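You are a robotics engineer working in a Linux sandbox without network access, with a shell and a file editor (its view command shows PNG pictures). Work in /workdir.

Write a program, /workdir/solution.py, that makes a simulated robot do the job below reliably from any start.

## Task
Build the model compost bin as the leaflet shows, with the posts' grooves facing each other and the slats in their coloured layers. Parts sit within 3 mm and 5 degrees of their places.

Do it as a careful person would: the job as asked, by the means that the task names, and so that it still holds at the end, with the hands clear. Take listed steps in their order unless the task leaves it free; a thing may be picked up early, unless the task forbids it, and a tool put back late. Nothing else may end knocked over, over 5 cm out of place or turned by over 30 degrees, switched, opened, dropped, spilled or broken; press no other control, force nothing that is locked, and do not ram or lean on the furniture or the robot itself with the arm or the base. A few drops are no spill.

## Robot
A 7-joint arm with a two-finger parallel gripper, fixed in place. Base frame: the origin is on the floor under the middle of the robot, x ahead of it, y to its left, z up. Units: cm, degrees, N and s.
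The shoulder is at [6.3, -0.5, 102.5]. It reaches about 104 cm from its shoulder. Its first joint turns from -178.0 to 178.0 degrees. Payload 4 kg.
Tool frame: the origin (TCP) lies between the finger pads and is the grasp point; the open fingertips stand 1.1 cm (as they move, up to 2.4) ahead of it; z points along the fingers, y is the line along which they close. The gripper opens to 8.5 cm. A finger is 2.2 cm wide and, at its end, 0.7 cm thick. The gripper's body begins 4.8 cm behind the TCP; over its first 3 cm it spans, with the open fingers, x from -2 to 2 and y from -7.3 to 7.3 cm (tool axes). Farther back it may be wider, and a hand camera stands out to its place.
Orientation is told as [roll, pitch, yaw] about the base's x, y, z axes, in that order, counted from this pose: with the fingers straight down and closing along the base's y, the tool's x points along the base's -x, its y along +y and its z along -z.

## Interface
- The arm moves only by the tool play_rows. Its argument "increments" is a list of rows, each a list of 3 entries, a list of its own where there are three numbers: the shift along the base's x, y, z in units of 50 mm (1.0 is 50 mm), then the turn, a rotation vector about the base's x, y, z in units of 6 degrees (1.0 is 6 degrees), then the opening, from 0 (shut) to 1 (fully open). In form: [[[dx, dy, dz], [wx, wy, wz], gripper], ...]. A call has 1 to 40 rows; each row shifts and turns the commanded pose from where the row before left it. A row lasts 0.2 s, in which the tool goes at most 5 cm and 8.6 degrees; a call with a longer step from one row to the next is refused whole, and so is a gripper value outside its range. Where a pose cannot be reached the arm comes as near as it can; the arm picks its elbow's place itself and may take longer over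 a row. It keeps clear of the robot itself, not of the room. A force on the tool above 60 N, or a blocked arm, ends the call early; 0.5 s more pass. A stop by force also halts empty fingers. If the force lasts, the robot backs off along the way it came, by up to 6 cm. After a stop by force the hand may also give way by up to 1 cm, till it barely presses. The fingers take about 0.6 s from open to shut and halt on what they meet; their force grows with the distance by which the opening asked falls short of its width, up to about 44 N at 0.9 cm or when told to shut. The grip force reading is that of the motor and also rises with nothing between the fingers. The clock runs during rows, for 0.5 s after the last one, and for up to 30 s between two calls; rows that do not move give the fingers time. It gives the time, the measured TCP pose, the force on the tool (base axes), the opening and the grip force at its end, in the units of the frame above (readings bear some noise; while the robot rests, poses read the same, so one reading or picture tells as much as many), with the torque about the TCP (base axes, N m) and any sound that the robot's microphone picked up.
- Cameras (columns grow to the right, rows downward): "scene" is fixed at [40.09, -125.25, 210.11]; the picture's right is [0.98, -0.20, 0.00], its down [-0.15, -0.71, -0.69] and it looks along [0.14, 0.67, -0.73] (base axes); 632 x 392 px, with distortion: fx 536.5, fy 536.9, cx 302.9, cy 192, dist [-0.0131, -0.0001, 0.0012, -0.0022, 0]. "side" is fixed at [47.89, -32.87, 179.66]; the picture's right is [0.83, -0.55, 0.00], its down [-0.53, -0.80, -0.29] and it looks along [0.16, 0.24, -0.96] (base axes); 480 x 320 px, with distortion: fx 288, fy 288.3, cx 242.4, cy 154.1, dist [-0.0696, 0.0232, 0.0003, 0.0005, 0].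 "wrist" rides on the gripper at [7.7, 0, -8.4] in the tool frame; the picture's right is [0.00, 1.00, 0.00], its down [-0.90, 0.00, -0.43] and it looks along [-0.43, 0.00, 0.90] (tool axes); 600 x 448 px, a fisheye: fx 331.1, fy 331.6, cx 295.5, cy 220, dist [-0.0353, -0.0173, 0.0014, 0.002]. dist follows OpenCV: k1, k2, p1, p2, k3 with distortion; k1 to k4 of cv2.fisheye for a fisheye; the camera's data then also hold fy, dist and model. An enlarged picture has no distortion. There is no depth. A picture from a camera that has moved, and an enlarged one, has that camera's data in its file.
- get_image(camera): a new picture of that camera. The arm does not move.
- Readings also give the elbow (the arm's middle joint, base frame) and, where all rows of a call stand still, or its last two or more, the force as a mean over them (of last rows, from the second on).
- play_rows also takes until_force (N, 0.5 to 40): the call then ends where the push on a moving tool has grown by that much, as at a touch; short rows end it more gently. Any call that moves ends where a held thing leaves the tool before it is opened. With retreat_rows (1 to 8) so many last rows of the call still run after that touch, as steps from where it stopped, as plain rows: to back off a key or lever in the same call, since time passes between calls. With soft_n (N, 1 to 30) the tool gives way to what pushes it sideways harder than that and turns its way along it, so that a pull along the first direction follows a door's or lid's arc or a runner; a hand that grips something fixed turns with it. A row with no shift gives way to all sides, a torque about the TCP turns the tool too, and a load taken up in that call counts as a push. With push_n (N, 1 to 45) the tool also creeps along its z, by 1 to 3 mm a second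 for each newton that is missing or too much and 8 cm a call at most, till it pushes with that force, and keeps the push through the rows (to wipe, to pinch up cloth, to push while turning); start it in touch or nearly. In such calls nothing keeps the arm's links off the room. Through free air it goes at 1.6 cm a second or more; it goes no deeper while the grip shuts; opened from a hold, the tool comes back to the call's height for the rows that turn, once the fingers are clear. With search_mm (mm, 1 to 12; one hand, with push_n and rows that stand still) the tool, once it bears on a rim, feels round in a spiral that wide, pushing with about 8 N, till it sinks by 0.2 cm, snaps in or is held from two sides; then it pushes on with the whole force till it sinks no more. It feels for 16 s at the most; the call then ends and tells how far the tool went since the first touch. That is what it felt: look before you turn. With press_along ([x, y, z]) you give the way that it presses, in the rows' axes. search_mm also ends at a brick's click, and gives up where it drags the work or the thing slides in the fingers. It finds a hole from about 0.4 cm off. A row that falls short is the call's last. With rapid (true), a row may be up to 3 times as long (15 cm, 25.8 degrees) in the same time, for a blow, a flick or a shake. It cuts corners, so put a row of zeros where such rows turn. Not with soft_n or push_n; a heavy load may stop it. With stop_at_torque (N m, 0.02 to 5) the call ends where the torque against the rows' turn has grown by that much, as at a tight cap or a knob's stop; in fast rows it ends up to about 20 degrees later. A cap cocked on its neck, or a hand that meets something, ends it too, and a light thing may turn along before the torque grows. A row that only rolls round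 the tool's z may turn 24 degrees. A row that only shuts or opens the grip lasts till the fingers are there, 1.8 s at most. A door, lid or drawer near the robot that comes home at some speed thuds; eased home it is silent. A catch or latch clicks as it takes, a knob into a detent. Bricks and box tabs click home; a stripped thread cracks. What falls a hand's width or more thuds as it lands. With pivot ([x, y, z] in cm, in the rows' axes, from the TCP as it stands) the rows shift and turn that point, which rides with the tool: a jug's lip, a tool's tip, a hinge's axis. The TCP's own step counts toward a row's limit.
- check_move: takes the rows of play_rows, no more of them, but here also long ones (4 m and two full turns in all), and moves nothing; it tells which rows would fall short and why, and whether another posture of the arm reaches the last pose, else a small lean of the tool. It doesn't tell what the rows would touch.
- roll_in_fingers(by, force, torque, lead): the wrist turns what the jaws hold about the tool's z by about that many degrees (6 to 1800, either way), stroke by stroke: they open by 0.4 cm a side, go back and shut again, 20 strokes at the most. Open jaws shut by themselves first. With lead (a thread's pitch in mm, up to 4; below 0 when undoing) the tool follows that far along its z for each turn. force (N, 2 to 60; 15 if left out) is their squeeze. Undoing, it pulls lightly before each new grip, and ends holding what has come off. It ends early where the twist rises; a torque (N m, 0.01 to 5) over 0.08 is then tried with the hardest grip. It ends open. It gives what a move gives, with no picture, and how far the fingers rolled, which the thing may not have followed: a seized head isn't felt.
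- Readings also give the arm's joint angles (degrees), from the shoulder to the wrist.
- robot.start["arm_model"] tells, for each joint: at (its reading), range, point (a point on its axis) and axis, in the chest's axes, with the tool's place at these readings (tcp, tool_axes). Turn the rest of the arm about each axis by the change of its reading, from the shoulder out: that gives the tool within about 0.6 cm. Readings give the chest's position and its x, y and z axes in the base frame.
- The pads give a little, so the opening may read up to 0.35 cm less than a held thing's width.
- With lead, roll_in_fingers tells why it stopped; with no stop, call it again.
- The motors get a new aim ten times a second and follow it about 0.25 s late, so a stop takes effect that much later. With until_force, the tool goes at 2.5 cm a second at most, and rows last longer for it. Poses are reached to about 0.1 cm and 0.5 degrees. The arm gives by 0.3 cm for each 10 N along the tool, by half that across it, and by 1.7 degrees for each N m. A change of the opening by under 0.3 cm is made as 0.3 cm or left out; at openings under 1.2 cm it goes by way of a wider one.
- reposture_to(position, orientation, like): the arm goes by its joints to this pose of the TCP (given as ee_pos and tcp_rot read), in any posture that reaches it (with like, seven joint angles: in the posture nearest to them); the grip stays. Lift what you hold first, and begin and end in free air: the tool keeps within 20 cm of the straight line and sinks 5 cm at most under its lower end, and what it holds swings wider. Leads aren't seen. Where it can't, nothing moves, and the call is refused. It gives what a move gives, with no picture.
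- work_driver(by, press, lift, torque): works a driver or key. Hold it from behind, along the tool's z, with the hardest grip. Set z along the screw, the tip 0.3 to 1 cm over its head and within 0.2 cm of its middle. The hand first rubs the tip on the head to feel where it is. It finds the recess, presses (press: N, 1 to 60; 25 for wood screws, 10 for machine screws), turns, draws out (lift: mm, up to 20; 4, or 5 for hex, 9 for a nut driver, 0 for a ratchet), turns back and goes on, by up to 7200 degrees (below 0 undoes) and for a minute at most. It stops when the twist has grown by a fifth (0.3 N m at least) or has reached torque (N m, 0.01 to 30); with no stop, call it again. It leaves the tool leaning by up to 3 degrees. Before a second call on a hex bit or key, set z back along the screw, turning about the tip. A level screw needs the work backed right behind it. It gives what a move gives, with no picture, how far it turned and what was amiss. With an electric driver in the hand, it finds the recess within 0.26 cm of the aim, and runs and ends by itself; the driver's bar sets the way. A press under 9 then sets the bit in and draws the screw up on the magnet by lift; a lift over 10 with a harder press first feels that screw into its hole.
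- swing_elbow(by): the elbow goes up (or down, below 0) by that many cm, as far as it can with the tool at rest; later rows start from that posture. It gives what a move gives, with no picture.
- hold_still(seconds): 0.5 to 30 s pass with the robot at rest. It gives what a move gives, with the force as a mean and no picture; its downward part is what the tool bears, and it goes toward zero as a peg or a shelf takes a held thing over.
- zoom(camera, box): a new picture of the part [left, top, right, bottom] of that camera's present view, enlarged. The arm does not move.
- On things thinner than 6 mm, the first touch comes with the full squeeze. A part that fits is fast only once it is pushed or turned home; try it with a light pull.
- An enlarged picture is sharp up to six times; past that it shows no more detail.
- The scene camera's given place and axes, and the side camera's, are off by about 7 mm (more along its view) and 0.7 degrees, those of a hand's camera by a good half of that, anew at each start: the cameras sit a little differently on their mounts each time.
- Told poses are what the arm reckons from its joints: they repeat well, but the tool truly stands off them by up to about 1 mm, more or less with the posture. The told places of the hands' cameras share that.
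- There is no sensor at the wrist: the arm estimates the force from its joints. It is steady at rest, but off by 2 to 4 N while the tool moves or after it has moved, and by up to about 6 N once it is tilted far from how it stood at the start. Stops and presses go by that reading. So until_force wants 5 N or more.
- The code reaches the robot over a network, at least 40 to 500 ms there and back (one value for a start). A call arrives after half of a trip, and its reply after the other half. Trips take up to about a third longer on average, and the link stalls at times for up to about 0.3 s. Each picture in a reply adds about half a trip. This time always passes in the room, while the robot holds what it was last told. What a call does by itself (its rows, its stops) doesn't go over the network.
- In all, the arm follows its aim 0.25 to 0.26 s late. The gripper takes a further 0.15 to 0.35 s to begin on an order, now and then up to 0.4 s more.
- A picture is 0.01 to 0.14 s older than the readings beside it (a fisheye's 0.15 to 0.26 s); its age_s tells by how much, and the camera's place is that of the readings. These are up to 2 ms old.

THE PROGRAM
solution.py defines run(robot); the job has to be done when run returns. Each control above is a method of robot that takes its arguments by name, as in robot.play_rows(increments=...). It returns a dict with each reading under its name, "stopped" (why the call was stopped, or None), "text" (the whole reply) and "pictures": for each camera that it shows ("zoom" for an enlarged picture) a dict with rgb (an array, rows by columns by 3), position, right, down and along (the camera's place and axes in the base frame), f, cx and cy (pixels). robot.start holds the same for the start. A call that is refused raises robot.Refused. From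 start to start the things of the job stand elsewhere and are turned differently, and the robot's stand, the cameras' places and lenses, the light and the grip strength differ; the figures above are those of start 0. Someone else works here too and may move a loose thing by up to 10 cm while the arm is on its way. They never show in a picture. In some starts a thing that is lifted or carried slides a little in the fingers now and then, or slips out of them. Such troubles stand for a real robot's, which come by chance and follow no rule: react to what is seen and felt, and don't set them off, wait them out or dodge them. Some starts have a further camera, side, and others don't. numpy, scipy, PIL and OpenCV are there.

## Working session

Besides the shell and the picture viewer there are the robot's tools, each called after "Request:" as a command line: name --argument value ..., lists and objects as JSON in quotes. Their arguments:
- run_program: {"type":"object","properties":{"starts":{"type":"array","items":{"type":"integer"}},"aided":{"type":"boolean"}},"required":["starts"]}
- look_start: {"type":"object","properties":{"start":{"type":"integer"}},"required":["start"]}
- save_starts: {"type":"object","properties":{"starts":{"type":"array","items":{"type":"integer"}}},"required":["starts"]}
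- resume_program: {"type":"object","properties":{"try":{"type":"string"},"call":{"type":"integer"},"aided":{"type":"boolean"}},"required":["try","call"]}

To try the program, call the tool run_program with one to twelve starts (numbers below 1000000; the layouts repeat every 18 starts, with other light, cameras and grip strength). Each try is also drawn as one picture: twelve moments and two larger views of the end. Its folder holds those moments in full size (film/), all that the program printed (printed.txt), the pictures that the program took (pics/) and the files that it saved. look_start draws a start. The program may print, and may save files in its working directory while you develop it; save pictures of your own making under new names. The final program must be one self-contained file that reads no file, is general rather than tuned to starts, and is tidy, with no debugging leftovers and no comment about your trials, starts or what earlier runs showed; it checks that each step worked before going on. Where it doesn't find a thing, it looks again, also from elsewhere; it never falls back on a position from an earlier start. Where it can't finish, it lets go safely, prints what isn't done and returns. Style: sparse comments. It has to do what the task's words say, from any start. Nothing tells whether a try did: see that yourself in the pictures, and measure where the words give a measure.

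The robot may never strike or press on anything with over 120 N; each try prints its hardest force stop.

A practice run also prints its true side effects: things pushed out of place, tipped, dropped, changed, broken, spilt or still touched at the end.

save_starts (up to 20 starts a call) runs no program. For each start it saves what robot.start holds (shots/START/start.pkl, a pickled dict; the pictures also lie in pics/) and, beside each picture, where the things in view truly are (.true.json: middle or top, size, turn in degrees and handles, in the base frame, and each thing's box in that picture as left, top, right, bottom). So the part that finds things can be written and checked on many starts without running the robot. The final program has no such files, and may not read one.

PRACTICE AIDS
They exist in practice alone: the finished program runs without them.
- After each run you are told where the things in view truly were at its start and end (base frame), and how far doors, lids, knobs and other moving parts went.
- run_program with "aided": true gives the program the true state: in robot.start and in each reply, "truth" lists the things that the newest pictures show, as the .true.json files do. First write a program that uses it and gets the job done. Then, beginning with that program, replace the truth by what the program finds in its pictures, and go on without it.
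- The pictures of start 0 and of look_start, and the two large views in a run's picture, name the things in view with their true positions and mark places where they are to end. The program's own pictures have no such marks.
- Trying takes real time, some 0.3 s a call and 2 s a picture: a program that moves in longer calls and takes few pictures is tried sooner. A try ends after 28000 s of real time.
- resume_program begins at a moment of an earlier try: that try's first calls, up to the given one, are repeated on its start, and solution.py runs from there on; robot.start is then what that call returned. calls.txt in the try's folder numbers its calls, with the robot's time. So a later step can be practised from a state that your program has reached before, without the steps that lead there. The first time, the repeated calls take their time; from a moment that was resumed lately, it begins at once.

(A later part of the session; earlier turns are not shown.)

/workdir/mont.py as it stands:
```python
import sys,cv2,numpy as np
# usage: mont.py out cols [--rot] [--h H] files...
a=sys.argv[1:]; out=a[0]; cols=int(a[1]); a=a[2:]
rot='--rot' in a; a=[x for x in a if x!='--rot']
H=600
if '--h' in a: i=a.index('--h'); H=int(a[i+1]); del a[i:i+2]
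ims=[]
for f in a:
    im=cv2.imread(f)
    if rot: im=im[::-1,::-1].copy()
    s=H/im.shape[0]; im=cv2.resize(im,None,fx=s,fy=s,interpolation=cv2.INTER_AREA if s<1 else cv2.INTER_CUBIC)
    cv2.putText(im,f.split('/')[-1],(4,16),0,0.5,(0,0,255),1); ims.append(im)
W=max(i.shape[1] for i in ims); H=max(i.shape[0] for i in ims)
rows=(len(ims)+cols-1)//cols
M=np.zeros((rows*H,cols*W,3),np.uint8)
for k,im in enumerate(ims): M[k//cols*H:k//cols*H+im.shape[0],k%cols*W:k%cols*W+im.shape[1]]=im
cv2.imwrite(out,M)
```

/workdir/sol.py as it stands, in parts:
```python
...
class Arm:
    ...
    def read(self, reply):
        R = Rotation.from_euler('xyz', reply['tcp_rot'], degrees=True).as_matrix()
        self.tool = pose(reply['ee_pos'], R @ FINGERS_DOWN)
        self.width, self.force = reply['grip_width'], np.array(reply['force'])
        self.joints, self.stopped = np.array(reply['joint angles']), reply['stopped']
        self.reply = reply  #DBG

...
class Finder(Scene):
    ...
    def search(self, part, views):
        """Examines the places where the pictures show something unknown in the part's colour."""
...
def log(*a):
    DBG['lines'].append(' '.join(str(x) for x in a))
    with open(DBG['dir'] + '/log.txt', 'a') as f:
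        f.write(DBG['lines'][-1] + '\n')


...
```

View /workdir/runs/022_start84/film.png

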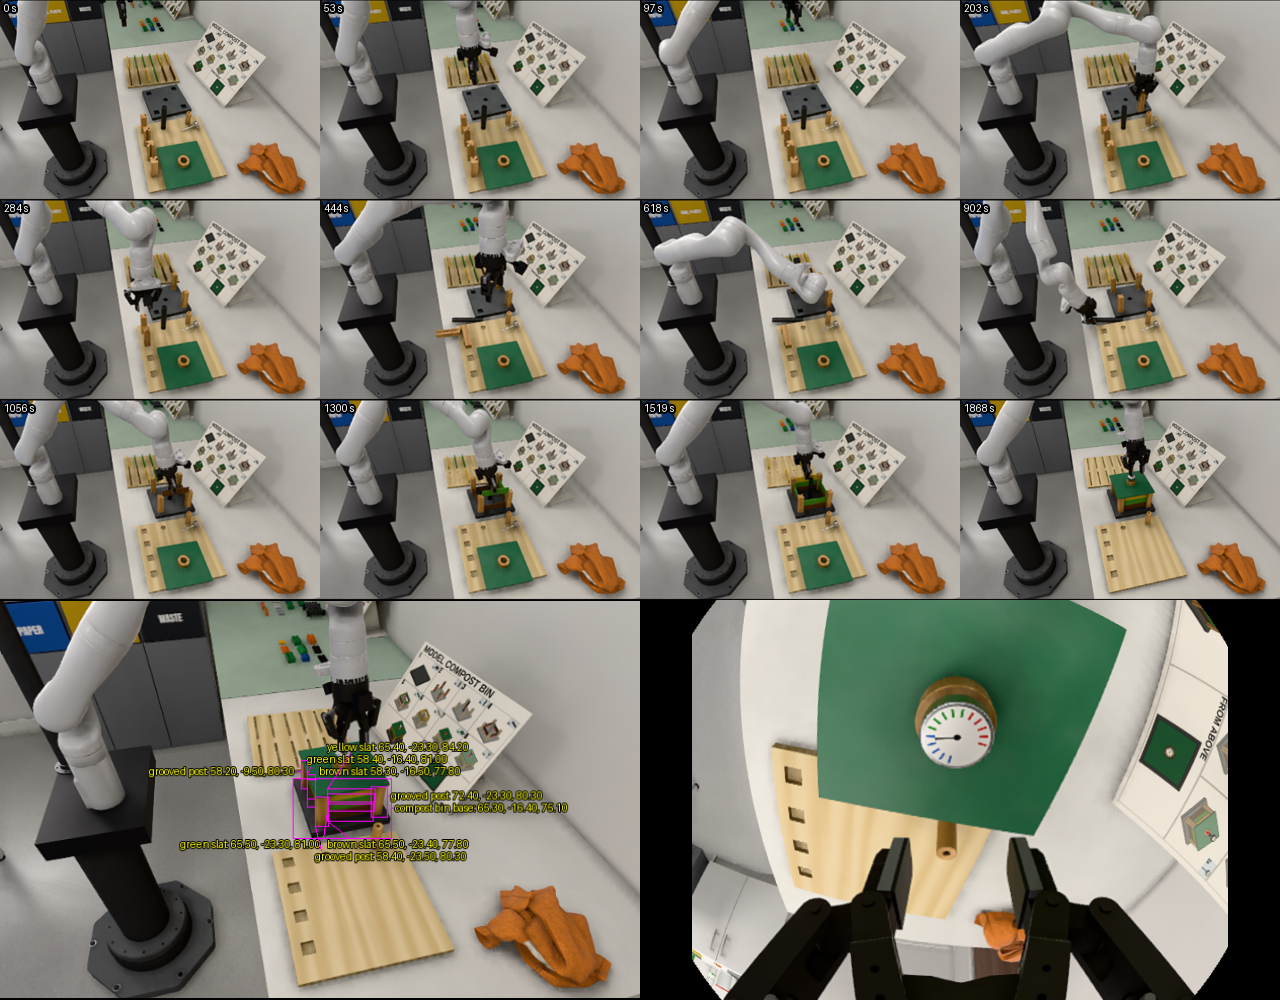

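```bash
cd /workdir; r=runs/022_start84; python mont.py view/m.png 3 $r/f016.jpg $r/f018.jpg $r/f020.jpg $r/f021.jpg $r/f022.jpg $r/f024.jpg; sed -n 140,160p $r/calls.txt | cut -c1-260; cat src/d_arm.py | sed -n 60,162p
```

```text
140 321.1 s play_rows
141 322.6 s play_rows
142 324.2 s play_rows
143 325.5 s play_rows
144 326.9 s play_rows
145 327.1 s zoom
146 329.3 s play_rows
147 330.6 s play_rows
148 330.8 s zoom
149 332.9 s play_rows
150 335.0 s play_rows
151 335.2 s zoom
152 338.4 s play_rows
153 340.5 s play_rows
154 340.7 s zoom
155 349.0 s play_rows
156 350.4 s play_rows
157 350.6 s zoom
158 351.0 s zoom
159 355.5 s play_rows
160 358.1 s play_rows
    finger = [block((-1.1, 1.1), (y, y + 0.75), (z - 1.3, z)), block((-1.1, 1.1), (y, y + 1.4), (z - 4.0, z - 1.3)),
              link((y + 0.8, z - 4.7), (y + 2.5, z - 5.1), 0.75, 1.4), link((y + 2.5, z - 5.1), knuckle, 0.75, 1.35),
              link((1.3, -8.4), (y + 0.7, z - 5.3), 0.6, 1.95), link((3.0, -9.0), knuckle, 0.75, 1.35)]
    body = [block((-3.1, 3.1), (-4.2, 4.2), (-10.2, -7.8)), block((-5.35, -3), (-1.65, 1.65), (-12.1, -8.4)),
            rod(3.75, (-14.2, -10.2)), rod(4.7, (-31, -14.2)), block((3.3, 7.7), (-4.5, 4.5), (-16.3, -14.2))]
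    return finger + placed(turned(rz(180)), finger) + body


# The camera itself, and the space between the knuckles that it sees through.
SEE_THROUGH = [(pose([8.2, 0, -9.95], ry(-25.5)), np.array([1.3, 1.6, 1.3]), False), block((-2, 2), (-2.3, 2.3), (-7.8, -4.8))]
HAND_SKINS = {}


def hand_skin(width):
    key = round(width, 1)
    if key not in HAND_SKINS:
        solids = hand_solids(key) + SEE_THROUGH
        HAND_SKINS[key] = np.concatenate([skin([s], 0.7 if s[0][2, 3] > -7.5 else 1.5) for s in solids])
    return HAND_SKINS[key]


class Arm:
    """Moves the tool; `aim` is the commanded pose and `tool` the measured one."""

    def __init__(self, robot):
        self.robot = robot
        self.opening, self.loaded = FULL_OPENING, False
        self.read(robot.start)
        self.aim = self.tool

    def read(self, reply):
        R = Rotation.from_euler('xyz', reply['tcp_rot'], degrees=True).as_matrix()
        self.tool = pose(reply['ee_pos'], R @ FINGERS_DOWN)
        self.width, self.force = reply['grip_width'], np.array(reply['force'])
        self.joints, self.stopped = np.array(reply['joint angles']), reply['stopped']
        self.reply = reply  #DBG

    def check_hold(self):
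        if self.loaded and (self.width < 0.1 or 'left the tool' in (self.stopped or '')):
            self.aim = self.tool
            raise Trouble('a part slipped out of the fingers')

    def follow(self, path, pace=4.0, **options):
        """Goes through the poses at `pace` cm a row; returns False if something stopped it."""
        rows, grip = [], self.opening / FULL_OPENING
        for A, B in zip([self.aim] + path, path + path[-1:] * 2):
            shift, turn = difference(A, B)
            n = int(max(norm(shift) / pace, norm(turn) / np.clip(3 * pace, 3.6, 8))) + 1
            rows += [[(shift / n / 5).tolist(), (turn / n / 6).tolist(), grip]] * n
        rows.append([[0, 0, 0], [0, 0, 0], grip])
        for k in range(0, len(rows), 40):
            self.read(self.robot.play_rows(increments=rows[k:k + 40], **options))
            note_reply(self.reply)  #DBG
            self.check_hold()
            if self.stopped:
                self.aim = self.tool
                return False
        self.aim = path[-1]
        return True

    def move(self, *path, pace=4.0):
        """A move through free air."""
        for _ in range(3):
            if not self.follow(list(path), pace):
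                raise Trouble('the arm was stopped: %s' % self.stopped)
            shift, turn = difference(self.aim, self.tool)
            if norm(shift) < 0.16 and norm(turn) < 0.8:
                return
            log('   off', shift, turn, self.joints)  #DBG
            self.aim, path = self.tool, path[-1:]
        if norm(shift) > 0.5 or norm(turn) > 2:
            raise Trouble('the arm fell short of its goal')

    def settle(self, goal, points, tolerance):
        """Moves end a little off, by chance: steps aside and back till the points are over their marks."""
        wanted = carry(goal, points)
        for k in range(20):
            miss, limit = (carry(self.tool, points) - wanted) * [1, 1, 0], tolerance * (1 + k / 15)
            if norm(miss, axis=1).max() < limit:
                break
            if norm(miss - miss.mean(0), axis=1).max() > 0.7 * limit:
                aim = pose(self.aim[:3, 3], rz(0.3 * difference(self.tool, goal)[1][2]) @ self.aim[:3, :3])
                aside = pose(aim[:3, 3], rz((2.4 + k % 3 * 0.4) * (-1) ** k) @ aim[:3, :3])
            else:
                aim = shifted(self.aim, -0.4 * miss.mean(0))
                aside = shifted(aim, rz(137 * k) @ [0.5, 0, 0])
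            if not self.follow([aside, aside, aim]):
                raise Trouble('the arm was stopped: %s' % self.stopped)
        log('   settled', k, '%.3f' % norm(miss, axis=1).max())  #DBG

    def set_opening(self, opening):
        self.opening, self.loaded = float(np.clip(opening, 0, FULL_OPENING)), False
        self.follow([self.aim] * 2)

    def raise_elbow(self):
        if abs(self.joints[2]) > 28:
            log('   elbow', self.joints)  #DBG
            self.read(self.robot.swing_elbow(by=30))

    def reposture(self, T):
        angles = Rotation.from_matrix(T[:3, :3] @ FINGERS_DOWN).as_euler('xyz', degrees=True)
        self.read(self.robot.reposture_to(position=T[:3, 3].tolist(), orientation=angles.tolist(), like=joints_for(T).tolist()))
        self.aim = self.tool
```

View /workdir/view/m.png

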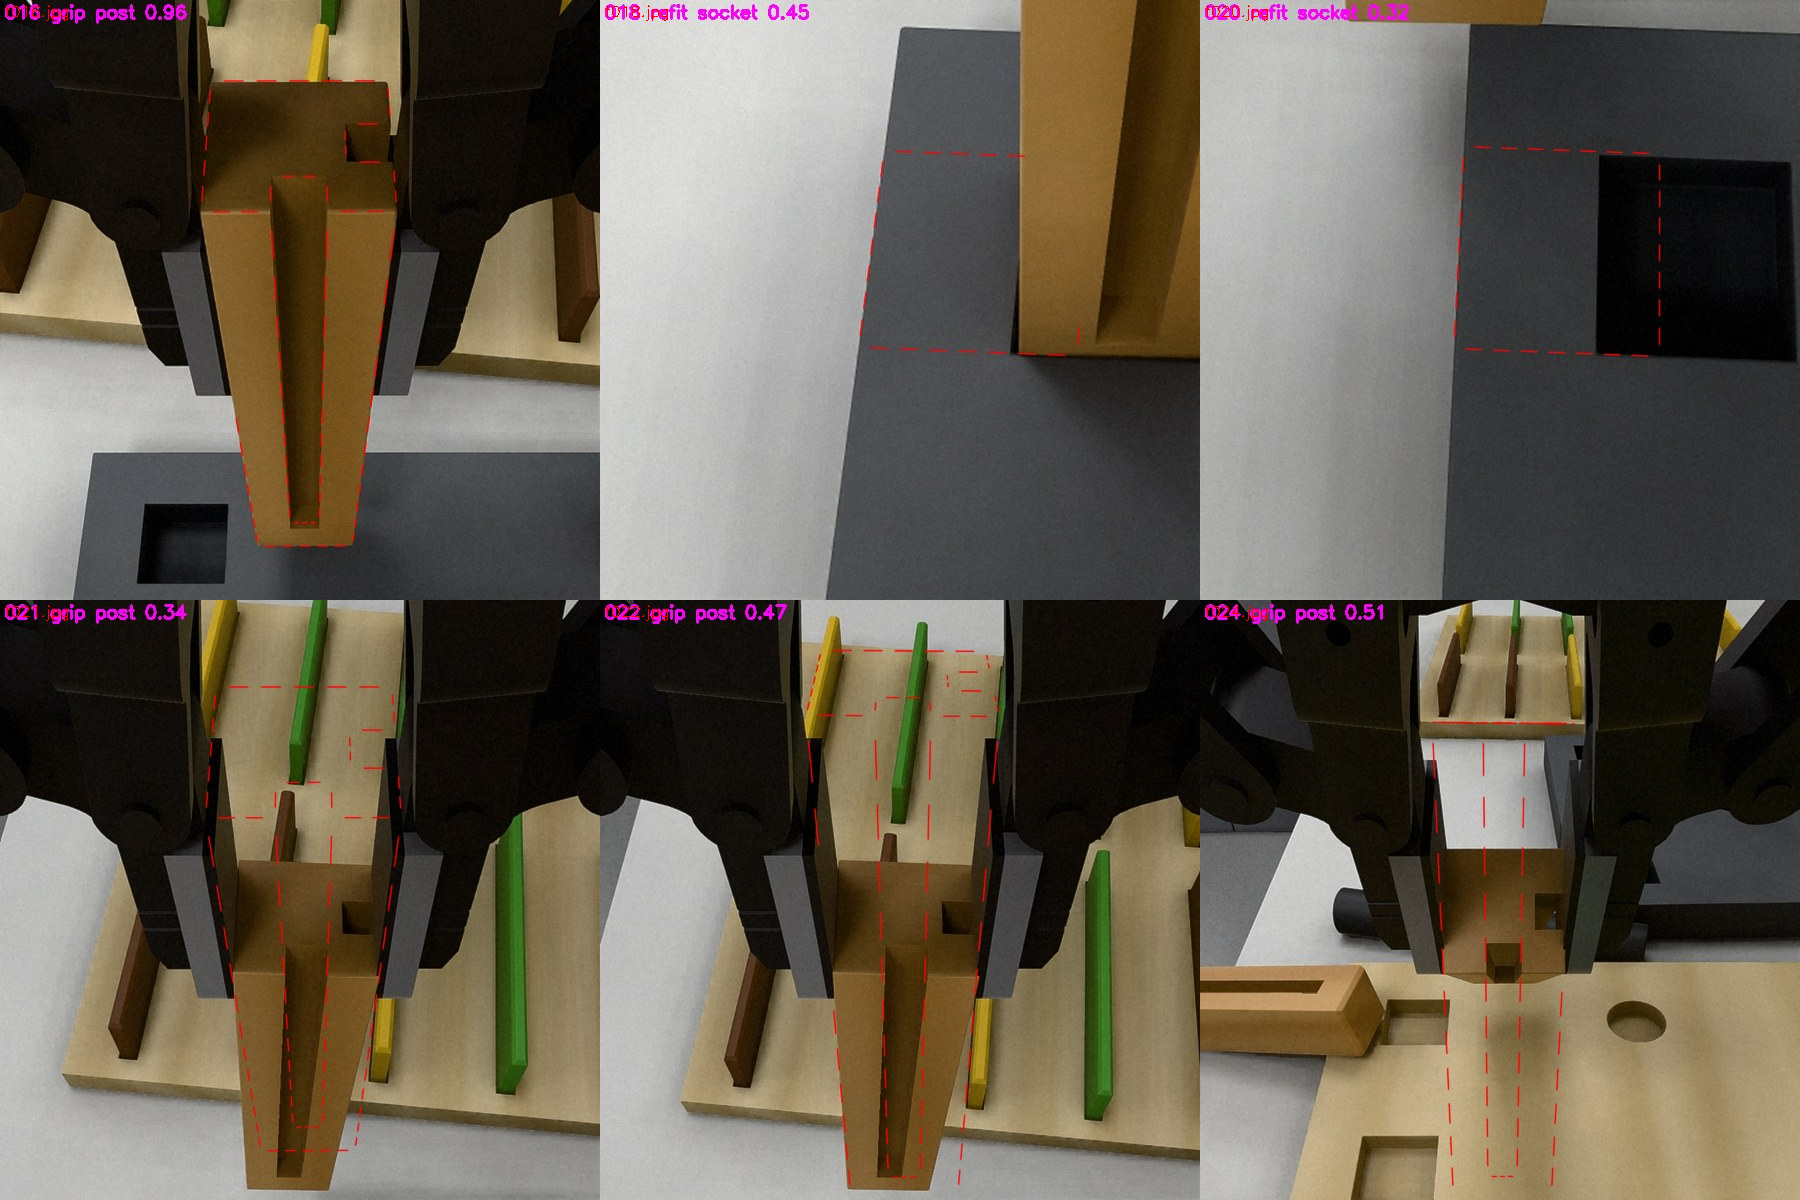

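```bash
cd /workdir; for r in 74 76; do n=$(grep -n TROUBLE runs/022_start$r/log.txt | head -1 | cut -d: -f1); sed -n "$((n-16)),$((n+32))p" runs/022_start$r/log.txt | grep -v "^        colour" | cut -c1-170; echo; done; cat t_gr4.py
```

```text
   carry 49 heights 3.0 4.9 16.8
  [041] refit post share 1.00 shot 60 [ 51.72 -11.41  74.72] 0.7 moved [-0.21 -0.01  0.01 -0.02  0.37 -0.21]
  [042] refit post share 1.00 shot 61 [ 65.76 -11.24  74.71] 90.6 moved [-0.04  0.03  0.09 -0.3  -0.06 -0.61]
     tight 0.74 loose 0.89 [-0.24 -0.04  0.18  0.03 -2.59  0.02]
  [043] grip brown slat share 0.89 shot 62 [ 58.45 -18.34  90.64] 0.3 moved [-0.24 -0.04  0.18  0.03 -2.59  0.02]
   settled 2 0.040
    h 9.15 [-0.05 -0.04  0.12  0.03 -0.31 -0.22] [ 0.7 -1.3  2.7] [0.15, 0.11, -0.16]
    h 7.55 [-0.04 -0.03  0.08  0.03 -0.21 -0.22] [ 0.3 -2.6  3.8] [0.28, 0.05, -0.03]
    h 5.95 [-0.06 -0.04 -0.05  0.02 -0.01 -0.22] [ 0.8 -1.8  0.6] [0.13, 0.19, 0.02]
    h 4.35 [-0.05 -0.06 -0.08  0.02 -0.01 -0.22] [ 0.2 -0.9  1.9] [0.01, 0.12, 0.0]
    h 2.75 [ 0.13 -0.04  0.24  0.02  0.09 -0.22] [ 0.8 -1.4  6.3] [0.03, 0.22, 0.0]
  lowered to 2.99 (0, 0)
  [044] refit post share 1.00 shot 63 [ 51.68 -11.38  74.7 ] 0.6 moved [-0.04  0.02 -0.02  0.03  0.13 -0.17]
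  [045] refit post share 0.96 shot 64 [ 65.78 -11.26  74.72] 91.0 moved [ 0.02 -0.02  0.01 -0.04 -0.03  0.37]
     tight 0.19 loose 0.42 [ 0.33  0.01 -0.35  0.01 -5.55 -0.21]
  [046] grip brown slat share 0.42 shot 65 [ 58.95 -18.33  91.11] 1.0 moved [ 0.33  0.01 -0.35  0.01 -5.55 -0.21]
TROUBLE cannot see how the brown slat is held t 623.2 call 276 [ 60.4  -18.34  94.94]
     tight 0.22 loose 0.42 [ 0.51  0.02 -0.64  0.02 -2.6  -0.08]
  [047] grip brown slat share 0.42 shot 66 [ 59.35 -18.29  95.04] 0.9 moved [ 0.51  0.02 -0.64  0.02 -2.6  -0.08]
TROUBLE cannot see how the brown slat is held t 630.0 call 279 [ 60.41 -18.3   98.7 ]
     tight 0.21 loose 0.53 [-0.6   0.   -1.44 -0.03  9.25 -0.05]
  [048] grip brown slat share 0.53 shot 67 [ 59.03 -18.34  99.61] 0.7 moved [-0.6   0.   -1.44 -0.03  9.25 -0.05]
== rest z90 [53.57 14.52] brown slat [53.49 16.18 75.98] z0 cost 20.5 leans -12 68 w 0.6 [ 1.82 -0.04  2.61] t 635.6 real 865 call 282
   carry 37 heights 3.0 6.2 24.6
   elbow [  77.7   79.9   57.1   58.9   -3.8  104.7 -121.2]
  [049] refit slot share 1.00 shot 68 [53.49 15.96 75.19] 90.0 moved [-0.07 -0.15  0.   -0.   -0.   -0.18]
     tight 0.50 loose 0.62 [ 0.53  0.05  0.26  0.05 10.49  0.14]
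  [050] grip brown slat share 0.62 shot 69 [41.51 21.85 84.58] 92.1 moved [ 0.53  0.05  0.26  0.05 10.49  0.14]
   carry 9 heights 2.0 3.8 5.4
   off [-0.01 -0.1  -0.14] [ 0.15 -0.12 -0.17] [  51.2   67.3   21.7   58.9   23.8   93.7 -132.5]
   settled 0 0.053
    h -0.25 [ 0.05  0.06  0.44 -0.55 -0.06  0.25] [ 1.6 -1.5 10.6] [0.29, 0.13, -0.17]
  lowered to 0.18 (0, 0)
   lump brown slat [53.49 15.96 76.77] shots 69 72 (array([53.51, 14.12, 81.24]), array([0.  , 0.02, 1.  ]))
  [051] examine brown slat share 0.67 shot 72 [53.59 12.39 80.66] 118.5 moved [-0.02 -0.09 -0.01 -0.48 -0.13 -1.91]
   keep brown slat 0.67 gap -0.51 [53.58 13.99 80.65] [-0.  0.  1.] [ 0.01 -1.    0.  ] 
== ('slat', 0, 0) brown slat [53.58 13.99 80.65] z90 cost 6.8 leans 70 -20 w 0.6 [ 0.99 -0.   -1.13] t 698.1 real 925 call 305
  [052] refit brown slat share 0.88 shot 73 [53.53 15.44 80.65] 74.0 moved [-0.03 -0.15  0.    0.03  0.22 -0.17]
  [053] refit brown slat share 0.88 shot 74 [53.52 15.36 80.66] 90.3 moved [-0.01 -0.09  0.01 -0.13 -0.07 -0.15]
  closed 0.61 22.0 [2.1 0.1 1.3] [-0.02  0.02  0.03 -0.25 -0.31  0.24]

  [044] refit post share 1.00 shot 61 [46.9  -7.45 74.76] -93.4 moved [-0.1  -0.05 -0.01  0.28  0.1  -0.21]
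     tight 0.76 loose 0.94 [-0.17  0.    0.31 -0.16 -1.67  0.05]
  [045] grip brown slat share 0.94 shot 62 [53.8  -4.25 93.6 ] -2.7 moved [-0.17  0.    0.31 -0.16 -1.67  0.05]
   settled 2 0.039
    h 9.15 [ 0.05 -0.04  0.03 -0.06  0.07  0.25] [0.  1.1 0.4] [-0.09, -0.04, 0.16]
    h 7.55 [ 0.08 -0.05  0.18 -0.17 -0.12  0.28] [0.  0.6 2.8] [-0.15, -0.18, 0.05]
    h 5.95 [ 0.03 -0.04 -0.05 -0.05  0.27  0.25] [ 0.6  1.5 -1.6] [-0.26, 0.12, 0.14]
    h 4.35 [ 0.01 -0.   -0.05 -0.05  0.27  0.25] [ 0.1  1.7 -0.7] [-0.2, -0.04, 0.15]
    h 2.75 [ 0.06 -0.   -0.08 -0.05  0.27  0.25] [ 0.4  0.8 -0.2] [0.01, -0.08, 0.22]
   !! t 588.7 stopped in row 7: the force on the tool changed by as much as was asked; the commanded pose now lies on the row's line, as far along as the tool got []
    h 1.15 [0. 0. 0. 0. 0. 0.] [-1.2  0.   0. ] [0.29, 0.16, -0.01]
  lowered to 1.99 (0, 0)
  [046] refit post share 1.00 shot 63 [60.93 -8.21 74.76] 176.6 moved [-0.05 -0.02  0.03  0.1  -0.02  0.61]
  [047] refit post share 1.00 shot 64 [46.82 -7.47 74.74] -93.5 moved [-0.08 -0.02 -0.03 -0.01  0.12 -0.14]
     tight 0.24 loose 0.68 [ 0.26 -0.03 -0.36  0.15 18.85  0.22]
  [048] grip brown slat share 0.68 shot 65 [55.7  -0.9  90.95] -3.0 moved [ 0.26 -0.03 -0.36  0.15 18.85  0.22]
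TROUBLE the brown slat has shifted too far in the fingers t 595.0 call 286 [55.86 -0.93 95.25]
     tight 0.63 loose 0.86 [-0.43  0.   -0.32  0.1   7.68  0.04]
  [049] grip brown slat share 0.86 shot 66 [55.74 -0.91 95.23] -3.1 moved [-0.43  0.   -0.32  0.1   7.68  0.04]
== rest z90 [63.47  4.29] brown slat [48.48  5.88 76.  ] z0 cost 16.3 leans -13 50 w 0.6 [ 1.81 -0.03  3.38] t 601.0 real 882 call 289
   carry 17 heights 3.0 5.3 18.4
   elbow [  54.5   65.    42.3   59.1    6.7   88.8 -115.9]
  [050] refit slot share 0.97 shot 67 [63.48  5.91 75.2 ] 90.0 moved [ 0.01  0.02  0.    0.   -0.    0.13]
     tight 0.42 loose 0.84 [ -0.27   0.04  -0.88   0.25 -10.74   0.17]
  [051] grip brown slat share 0.84 shot 68 [56.49 13.29 86.53] -90.1 moved [ -0.27   0.04  -0.88   0.25 -10.74   0.17]
   carry 8 heights 2.0 4.4 6.3
   settled 1 0.038
    h -0.25 [ 0.12  0.05  0.55 -0.52  0.08 -0.16] [-1.1  0.   8.8] [0.16, 0.3, 0.1]
  lowered to 0.30 (0, 0)
   lump brown slat [63.48  5.91 76.85] shots 68 72 (array([63.46,  3.91, 81.23]), array([-0.02,  0.  ,  1.  ]))
  [052] examine brown slat share 0.77 shot 72 [63.34  2.24 80.78] -23.0 moved [-0.07 -0.04  0.01  0.03  0.45 -0.82]
   keep brown slat 0.77 gap -0.45 [63.34  3.84 80.79] [ 0.01 -0.    1.  ] [-0.  1.  0.] 
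== ('slat', 1, 0) brown slat [63.34  3.84 80.79] z90 cost 5.8 leans 70 -20 w 0.6 [ 0.99 -0.    4.33] t 659.1 real 939 call 314
  [053] refit brown slat share 0.90 shot 73 [63.36  2.18 80.79] -51.1 moved [ 0.02 -0.07  0.01  0.06 -0.21 -0.68]
  [054] refit brown slat share 0.94 shot 74 [63.42  2.16 80.8 ] -84.8 moved [ 0.06 -0.02  0.01  0.02 -0.17  0.33]
  closed 0.59 27.6 [-1.7  0.   1.3] [ 0.13  0.03  0.02 -0.04  0.08  0.02]
   carry 16 heights 3.0 5.5 16.8
   off [ 0.16 -0.06  0.  ] [-0.1  -0.09  0.17] [-13.3  46.1 -19.   59.9  11.8  95.7  -6.4]
  [055] refit post share 0.98 shot 75 [60.93 -8.19 74.74] 176.5 moved [ 0.    0.02 -0.02 -0.09 -0.02 -0.1 ]

from off import *
import sys
sol.log=lambda *a:print(*a)
d=load(sys.argv[1])
for g in d['grips']:
    if g['shot'] in map(int,sys.argv[2:]):
        v=d['view'](g['shot']); v.hand=placed(v.tool,hand_solids(v.width))
        sh=SHAPES[g['kind']]
        S,share=fit_held([v],sh,g['T'],g['sigma'],g['pads'])
        print(g['shot'],g['kind'],'%.2f'%share,carry(S,sh.middle),[t['centre'] for t in g['truth']])
```

```bash
cd /workdir; cat > t_st.py <<'E'
import re,glob,sys,numpy as np
rows=[]
for f in sorted(glob.glob('runs/02[0-9]_*/log.txt')):
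    L=open(f).read().splitlines()
    head=None; tl=None
    for i,l in enumerate(L):
        if l.startswith('=='): head=l; tl=None; first=True; closed=None
        if l.startswith('  closed'): closed=l.split()[2]
        if 'tight' in l: tl=l.strip()
        if ' grip ' in l and 'slat' in l: g=l
        if 'lowered to' in l and head and "('slat'" in head and first:
            first=False
            short=float(l.split()[2])
            mv=[float(x) for x in re.findall(r'-?\d+\.?\d*',g.split('moved')[1])]
            sh=float(g.split('share')[1].split()[0])
            lean=re.search(r'leans (\S+) (\S+) w \S+ \[(.*?)\]',head)
            rows.append((f.split('/')[1],head[3:17],short,sh,mv,tl,lean.groups(),closed))
print(len(rows),'slats', sum(r[2]>0.9 for r in rows),'stuck')
ch=[r for r in rows if abs(r[4][4])>1.0 or abs(r[4][0])>0.15 or abs(r[4][2])>0.15]
print(len(ch),'changed',sum(r[2]>0.9 for r in ch),'stuck')
for r in rows:
    if r[2]>0.5 or r in ch: print(r[0][4:],r[1],'%5.2f'%r[2],'%.2f'%r[3],'x%5.2f z%5.2f p%6.2f'%(r[4][0],r[4][2],r[4][4]),(r[5] or '')[:22],r[6][0],r[6][2].split()[0],r[7])
E
python t_st.py
```

```text
402 slats 9 stuck
84 changed 9 stuck
start36 ('slat', 2, 0)  0.09 0.97 x 0.04 z 0.26 p -5.09 tight 0.83 loose 0.97  15 -1.37 35.8
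start36 ('slat', 2, 1) -0.08 0.94 x-0.02 z 0.18 p -0.69 tight 0.86 loose 0.94  15 -1.37 36.6
start39 ('slat', 3, 1)  0.18 0.87 x-0.12 z-0.23 p  3.19 tight 0.81 loose 0.87  10 -1.75 41.3
start39 ('slat', 1, 2)  0.26 0.97 x-0.02 z-0.29 p -0.68 tight 0.86 loose 0.97  0 0. 41.5
start40 ('slat', 1, 1)  0.07 0.94 x-0.07 z-0.16 p  2.24 tight 0.87 loose 0.94  10 1.75 34.8
start41 ('slat', 0, 0)  1.40 0.94 x-0.10 z 0.18 p -1.25 tight 0.83 loose 0.94  -15 1.37 20.0
start41 ('slat', 2, 2)  0.51 0.95 x 0.12 z-0.33 p  1.90 tight 0.76 loose 0.95  0 0. 19.9
start41 ('slat', 0, 2)  0.08 0.97 x 0.14 z 0.37 p  1.66 tight 0.78 loose 0.97  0 0. 19.5
start42 ('slat', 3, 0)  3.10 0.84 x 0.02 z 0.37 p -2.26 tight 0.77 loose 0.84  15 1.37 23.2
start42 ('slat', 2, 0) -0.05 0.83 x-0.20 z 0.03 p  0.23 tight 0.83 loose 0.87  -12 1.37 23.4
start42 ('slat', 3, 0) -0.09 0.88 x 0.63 z 0.14 p -1.34 tight 0.72 loose 0.88  11 1.75 23.6
start42 ('slat', 2, 1) -0.04 0.86 x-0.40 z 0.21 p  4.11 tight 0.59 loose 0.86  -5 2.62 23.4
start42 ('slat', 3, 2) -0.05 0.92 x 0.63 z 0.03 p  0.06 tight 0.61 loose 0.92  0 0. 23.4
start43 ('slat', 1, 0)  0.01 1.00 x-0.06 z 0.29 p -0.98 tight 0.86 loose 1.00  15 -1.37 28.3
start43 ('slat', 0, 0) -0.17 0.89 x-0.10 z 0.84 p  3.59 tight 0.56 loose 0.89  -15 1.37 28.7
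start43 ('slat', 2, 0)  0.08 0.92 x-0.06 z-0.18 p  0.82 tight 0.83 loose 0.92  -15 1.37 28.4
start43 ('slat', 3, 2)  0.10 0.95 x-0.17 z 0.15 p  2.96 tight 0.84 loose 0.95  0 0. 28.6
start43 ('slat', 0, 2)  0.10 0.95 x-0.06 z 0.18 p  2.25 tight 0.84 loose 0.95  0 0. 28.1
start44 ('slat', 0, 2) -0.10 0.91 x-0.04 z 0.34 p -3.22 tight 0.67 loose 0.91  5 -0.12 23.2
start49 ('slat', 3, 0) -0.12 0.96 x 0.04 z 0.12 p -1.16 tight 0.89 loose 0.96  15 -1.37 24.4
start49 ('slat', 2, 0)  2.04 0.89 x-0.16 z 0.27 p -1.32 tight 0.78 loose 0.89  -11 1.37 24.6
start49 ('slat', 2, 0)  0.07 0.83 x-0.93 z 0.21 p -9.48 tight 0.31 loose 0.83  70 0.99 24.8
start49 ('slat', 3, 2)  0.15 0.94 x 0.03 z-0.22 p -1.44 tight 0.81 loose 0.94  0 0. 24.5
start49 ('slat', 1, 2)  0.11 0.97 x-0.01 z 0.28 p  1.64 tight 0.84 loose 0.97  0 0. 25.0
start52 ('slat', 1, 0)  7.78 0.86 x-0.21 z 0.55 p -3.01 tight 0.78 loose 0.86  -15 1.37 31.3
start52 ('slat', 1, 1) -0.08 0.93 x-0.14 z 0.11 p -1.09 tight 0.86 loose 0.93  10 1.75 32.2
start52 ('slat', 0, 2) -0.00 1.00 x-0.18 z 0.19 p -0.52 tight 0.70 loose 1.00  0 0. 31.8
start52 ('slat', 1, 2) -0.08 1.00 x-0.05 z 0.04 p -1.11 tight 0.84 loose 1.00  0 0. 31.3
start52 ('slat', 3, 2) -0.10 0.97 x-0.17 z 0.14 p -0.20 tight 0.75 loose 0.97  0 0. 31.9
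start53 ('slat', 0, 0)  0.48 0.93 x 0.01 z 0.16 p  0.18 tight 0.93 loose 0.93  15 1.37 41.1
start53 ('slat', 1, 0)  0.06 0.96 x 0.12 z 0.22 p -5.17 tight 0.88 loose 0.96  15 1.37 40.9
start53 ('slat', 3, 1)  0.01 0.88 x-0.10 z 0.42 p -1.51 tight 0.69 loose 0.88  15 1.37 41.2
start57 ('slat', 1, 0) -0.01 0.96 x 0.02 z 0.19 p -2.94 tight 0.89 loose 0.96  15 -1.37 39.2
start57 ('slat', 1, 1) -0.03 1.00 x-0.01 z 0.18 p  0.16  10 -2.25 39.0
start57 ('slat', 1, 2)  0.31 1.00 x 0.05 z-0.30 p -1.33 tight 0.86 loose 1.00  0 0. 39.6
start59 ('slat', 0, 1)  6.19 0.79 x-0.11 z-0.17 p  5.62 tight 0.63 loose 0.79  10 2.25 28.5
start59 ('slat', 1, 2) -0.05 1.00 x-0.13 z 0.05 p -1.14 tight 0.89 loose 1.00  0 0. 28.5
start59 ('slat', 2, 2)  0.17 0.72 x-0.01 z 0.25 p  1.58 tight 0.62 loose 0.72  0 0. 27.9
start59 ('slat', 0, 2) -0.06 0.82 x-0.02 z 0.07 p -1.12 tight 0.76 loose 0.82  0 0. 29.1
start60 ('slat', 3, 0) -0.17 1.00 x-0.05 z 0.08 p -1.93 tight 0.94 loose 1.00  15 -1.37 25.9
start60 ('slat', 0, 0)  0.08 0.93 x-0.04 z-0.14 p  1.08 tight 0.85 loose 0.93  -5 2.62 25.6
start62 ('slat', 3, 0) -0.08 0.93 x 0.03 z 0.11 p -2.70 tight 0.78 loose 0.93  15 1.37 28.7
start62 ('slat', 2, 0)  0.11 0.88 x-0.09 z-0.20 p  0.99 tight 0.79 loose 0.88  -15 1.37 28.4
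start62 ('slat', 0, 0) -0.01 0.82 x-0.16 z-0.01 p -0.08 tight 0.82 loose 0.79  -15 1.37 28.4
start62 ('slat', 0, 1)  0.03 0.96 x 0.05 z 0.13 p -7.06 tight 0.89 loose 0.96  5 -2.62 28.1
start62 ('slat', 2, 2)  0.10 0.97 x-0.21 z 0.18 p  2.15 tight 0.73 loose 0.97  5 -0.12 28.9
start64 ('slat', 2, 2)  0.09 0.97 x-0.03 z 0.08 p  2.21 tight 0.88 loose 0.97  0 0. 18.7
start67 ('slat', 1, 0)  0.02 1.00 x-0.39 z 1.21 p  1.02 tight 0.47 loose 1.00  15 1.37 27.1
start67 ('slat', 0, 2)  0.11 1.00 x-0.03 z 0.26 p  1.48 tight 0.85 loose 1.00  0 0. 27.4
start67 ('slat', 1, 2) -0.05 0.95 x-0.05 z 0.07 p -1.37 tight 0.85 loose 0.95  0 0. 27.4
start70 ('slat', 1, 0) -0.13 0.82 x 0.05 z 0.64 p  1.30 tight 0.67 loose 0.82  -15 1.37 33.2
start72 ('slat', 3, 0) -0.00 0.97 x 0.02 z 0.12 p -2.92 tight 0.86 loose 0.97  15 1.37 32.3
start73 ('slat', 1, 1)  6.30 0.92 x 0.16 z 0.01 p -0.01 tight 0.92 loose 0.96  15 -1.37 28.7
start73 ('slat', 1, 2)  0.10 0.94 x-0.03 z 0.75 p  2.00 tight 0.75 loose 0.94  0 0. 28.6
start74 ('slat', 3, 0) -0.16 0.91 x 0.06 z 0.20 p -2.00 tight 0.84 loose 0.91  15 1.37 21.6
start74 ('slat', 0, 0)  2.99 0.89 x-0.24 z 0.18 p -2.59 tight 0.74 loose 0.89  -15 1.37 21.6
start74 ('slat', 0, 0) -0.10 0.76 x-0.07 z 0.10 p -1.18 tight 0.71 loose 0.76  70 0.99 22.0
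start74 ('slat', 2, 0) -0.13 0.86 x-0.25 z 0.33 p -1.36 tight 0.74 loose 0.86  -15 1.37 21.7
start74 ('slat', 2, 2)  0.13 0.97 x 0.01 z-0.20 p  1.72 tight 0.92 loose 0.97  0 0. 21.8
start75 ('slat', 2, 0) -0.12 0.81 x-0.10 z 0.32 p  0.86 tight 0.67 loose 0.81  -15 1.37 42.0
start75 ('slat', 1, 1)  0.22 0.93 x-0.13 z 0.28 p -0.58 tight 0.76 loose 0.93  15 -1.37 42.2
start75 ('slat', 0, 2)  3.14 0.94 x 0.02 z 1.29 p  1.89 tight 0.64 loose 0.94  0 0. 42.5
start76 ('slat', 1, 0)  1.99 0.94 x-0.17 z 0.31 p -1.67 tight 0.76 loose 0.94  -15 1.37 27.8
start76 ('slat', 1, 0)  0.06 0.76 x-0.19 z-0.24 p  0.98 tight 0.50 loose 0.76  70 0.99 27.6
start76 ('slat', 2, 1) -0.03 0.94 x 0.05 z 0.10 p -2.55 tight 0.89 loose 0.94  15 -1.37 27.8
start76 ('slat', 0, 2)  0.11 0.89 x 0.00 z-0.25 p  1.75 tight 0.82 loose 0.89  0 0. 27.5
start77 ('slat', 1, 0) -0.08 0.97 x 0.08 z-0.02 p -2.44 tight 0.91 loose 0.97  15 -1.37 30.4
start77 ('slat', 2, 0)  0.29 0.76 x 0.02 z-0.37 p -3.07 tight 0.67 loose 0.76  -15 1.37 30.6
start78 ('slat', 1, 0) -0.06 0.93 x 0.06 z 0.16 p  0.23 tight 0.93 loose 0.93  15 -1.37 32.1
start78 ('slat', 2, 0)  0.10 0.91 x-0.14 z 0.06 p  1.08 tight 0.83 loose 0.91  -15 1.37 33.1
start78 ('slat', 1, 1) -0.10 0.97 x-0.02 z 0.19 p  0.23 tight 0.79 loose 0.97  10 -2.25 32.5
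start78 ('slat', 0, 1)  0.02 0.93 x-0.22 z 0.16 p -0.95 tight 0.81 loose 0.93  5 2.62 31.9
start78 ('slat', 2, 1)  0.12 0.97 x-0.21 z 0.02 p  0.74 tight 0.81 loose 0.97  -10 -2.25 32.1
start79 ('slat', 0, 0)  0.35 0.91 x-0.12 z-0.32 p  0.01 tight 0.68 loose 0.91  -15 1.37 20.0
start79 ('slat', 2, 0)  0.58 0.77 x-0.03 z-0.45 p  0.39 tight 0.66 loose 0.77  -15 1.37 19.6
start83 ('slat', 3, 2) -0.16 1.00 x 0.05 z 0.38 p -3.98 tight 0.91 loose 1.00  15 -0.37 22.5
start84 ('slat', 0, 1)  0.13 0.96 x-0.08 z 0.19 p  0.25  15 -1.37 35.3
start86 ('slat', 1, 0) -0.06 0.92 x 0.06 z 0.15 p -2.23 tight 0.77 loose 0.92  15 -1.37 32.0
start86 ('slat', 1, 1) -0.37 0.88 x-0.07 z 0.98 p  3.71 tight 0.74 loose 0.88  15 -1.37 32.7
start87 ('slat', 3, 0) -0.07 0.96 x-0.34 z 1.04 p -1.61 tight 0.54 loose 0.96  15 1.37 32.0
start87 ('slat', 2, 0) -0.10 0.80 x 0.35 z 0.07 p -0.50 tight 0.61 loose 0.80  -15 1.37 32.5
start87 ('slat', 0, 0)  0.05 0.80 x-0.18 z 0.02 p  0.12 tight 0.80 loose 0.83  -15 1.37 32.6
start87 ('slat', 1, 1) -0.09 0.96 x 0.07 z 0.22 p -0.53 tight 0.77 loose 0.96  10 -2.25 32.4
start87 ('slat', 0, 2)  0.08 0.86 x-0.18 z 1.20 p  1.91 tight 0.75 loose 0.86  0 0. 32.1
```

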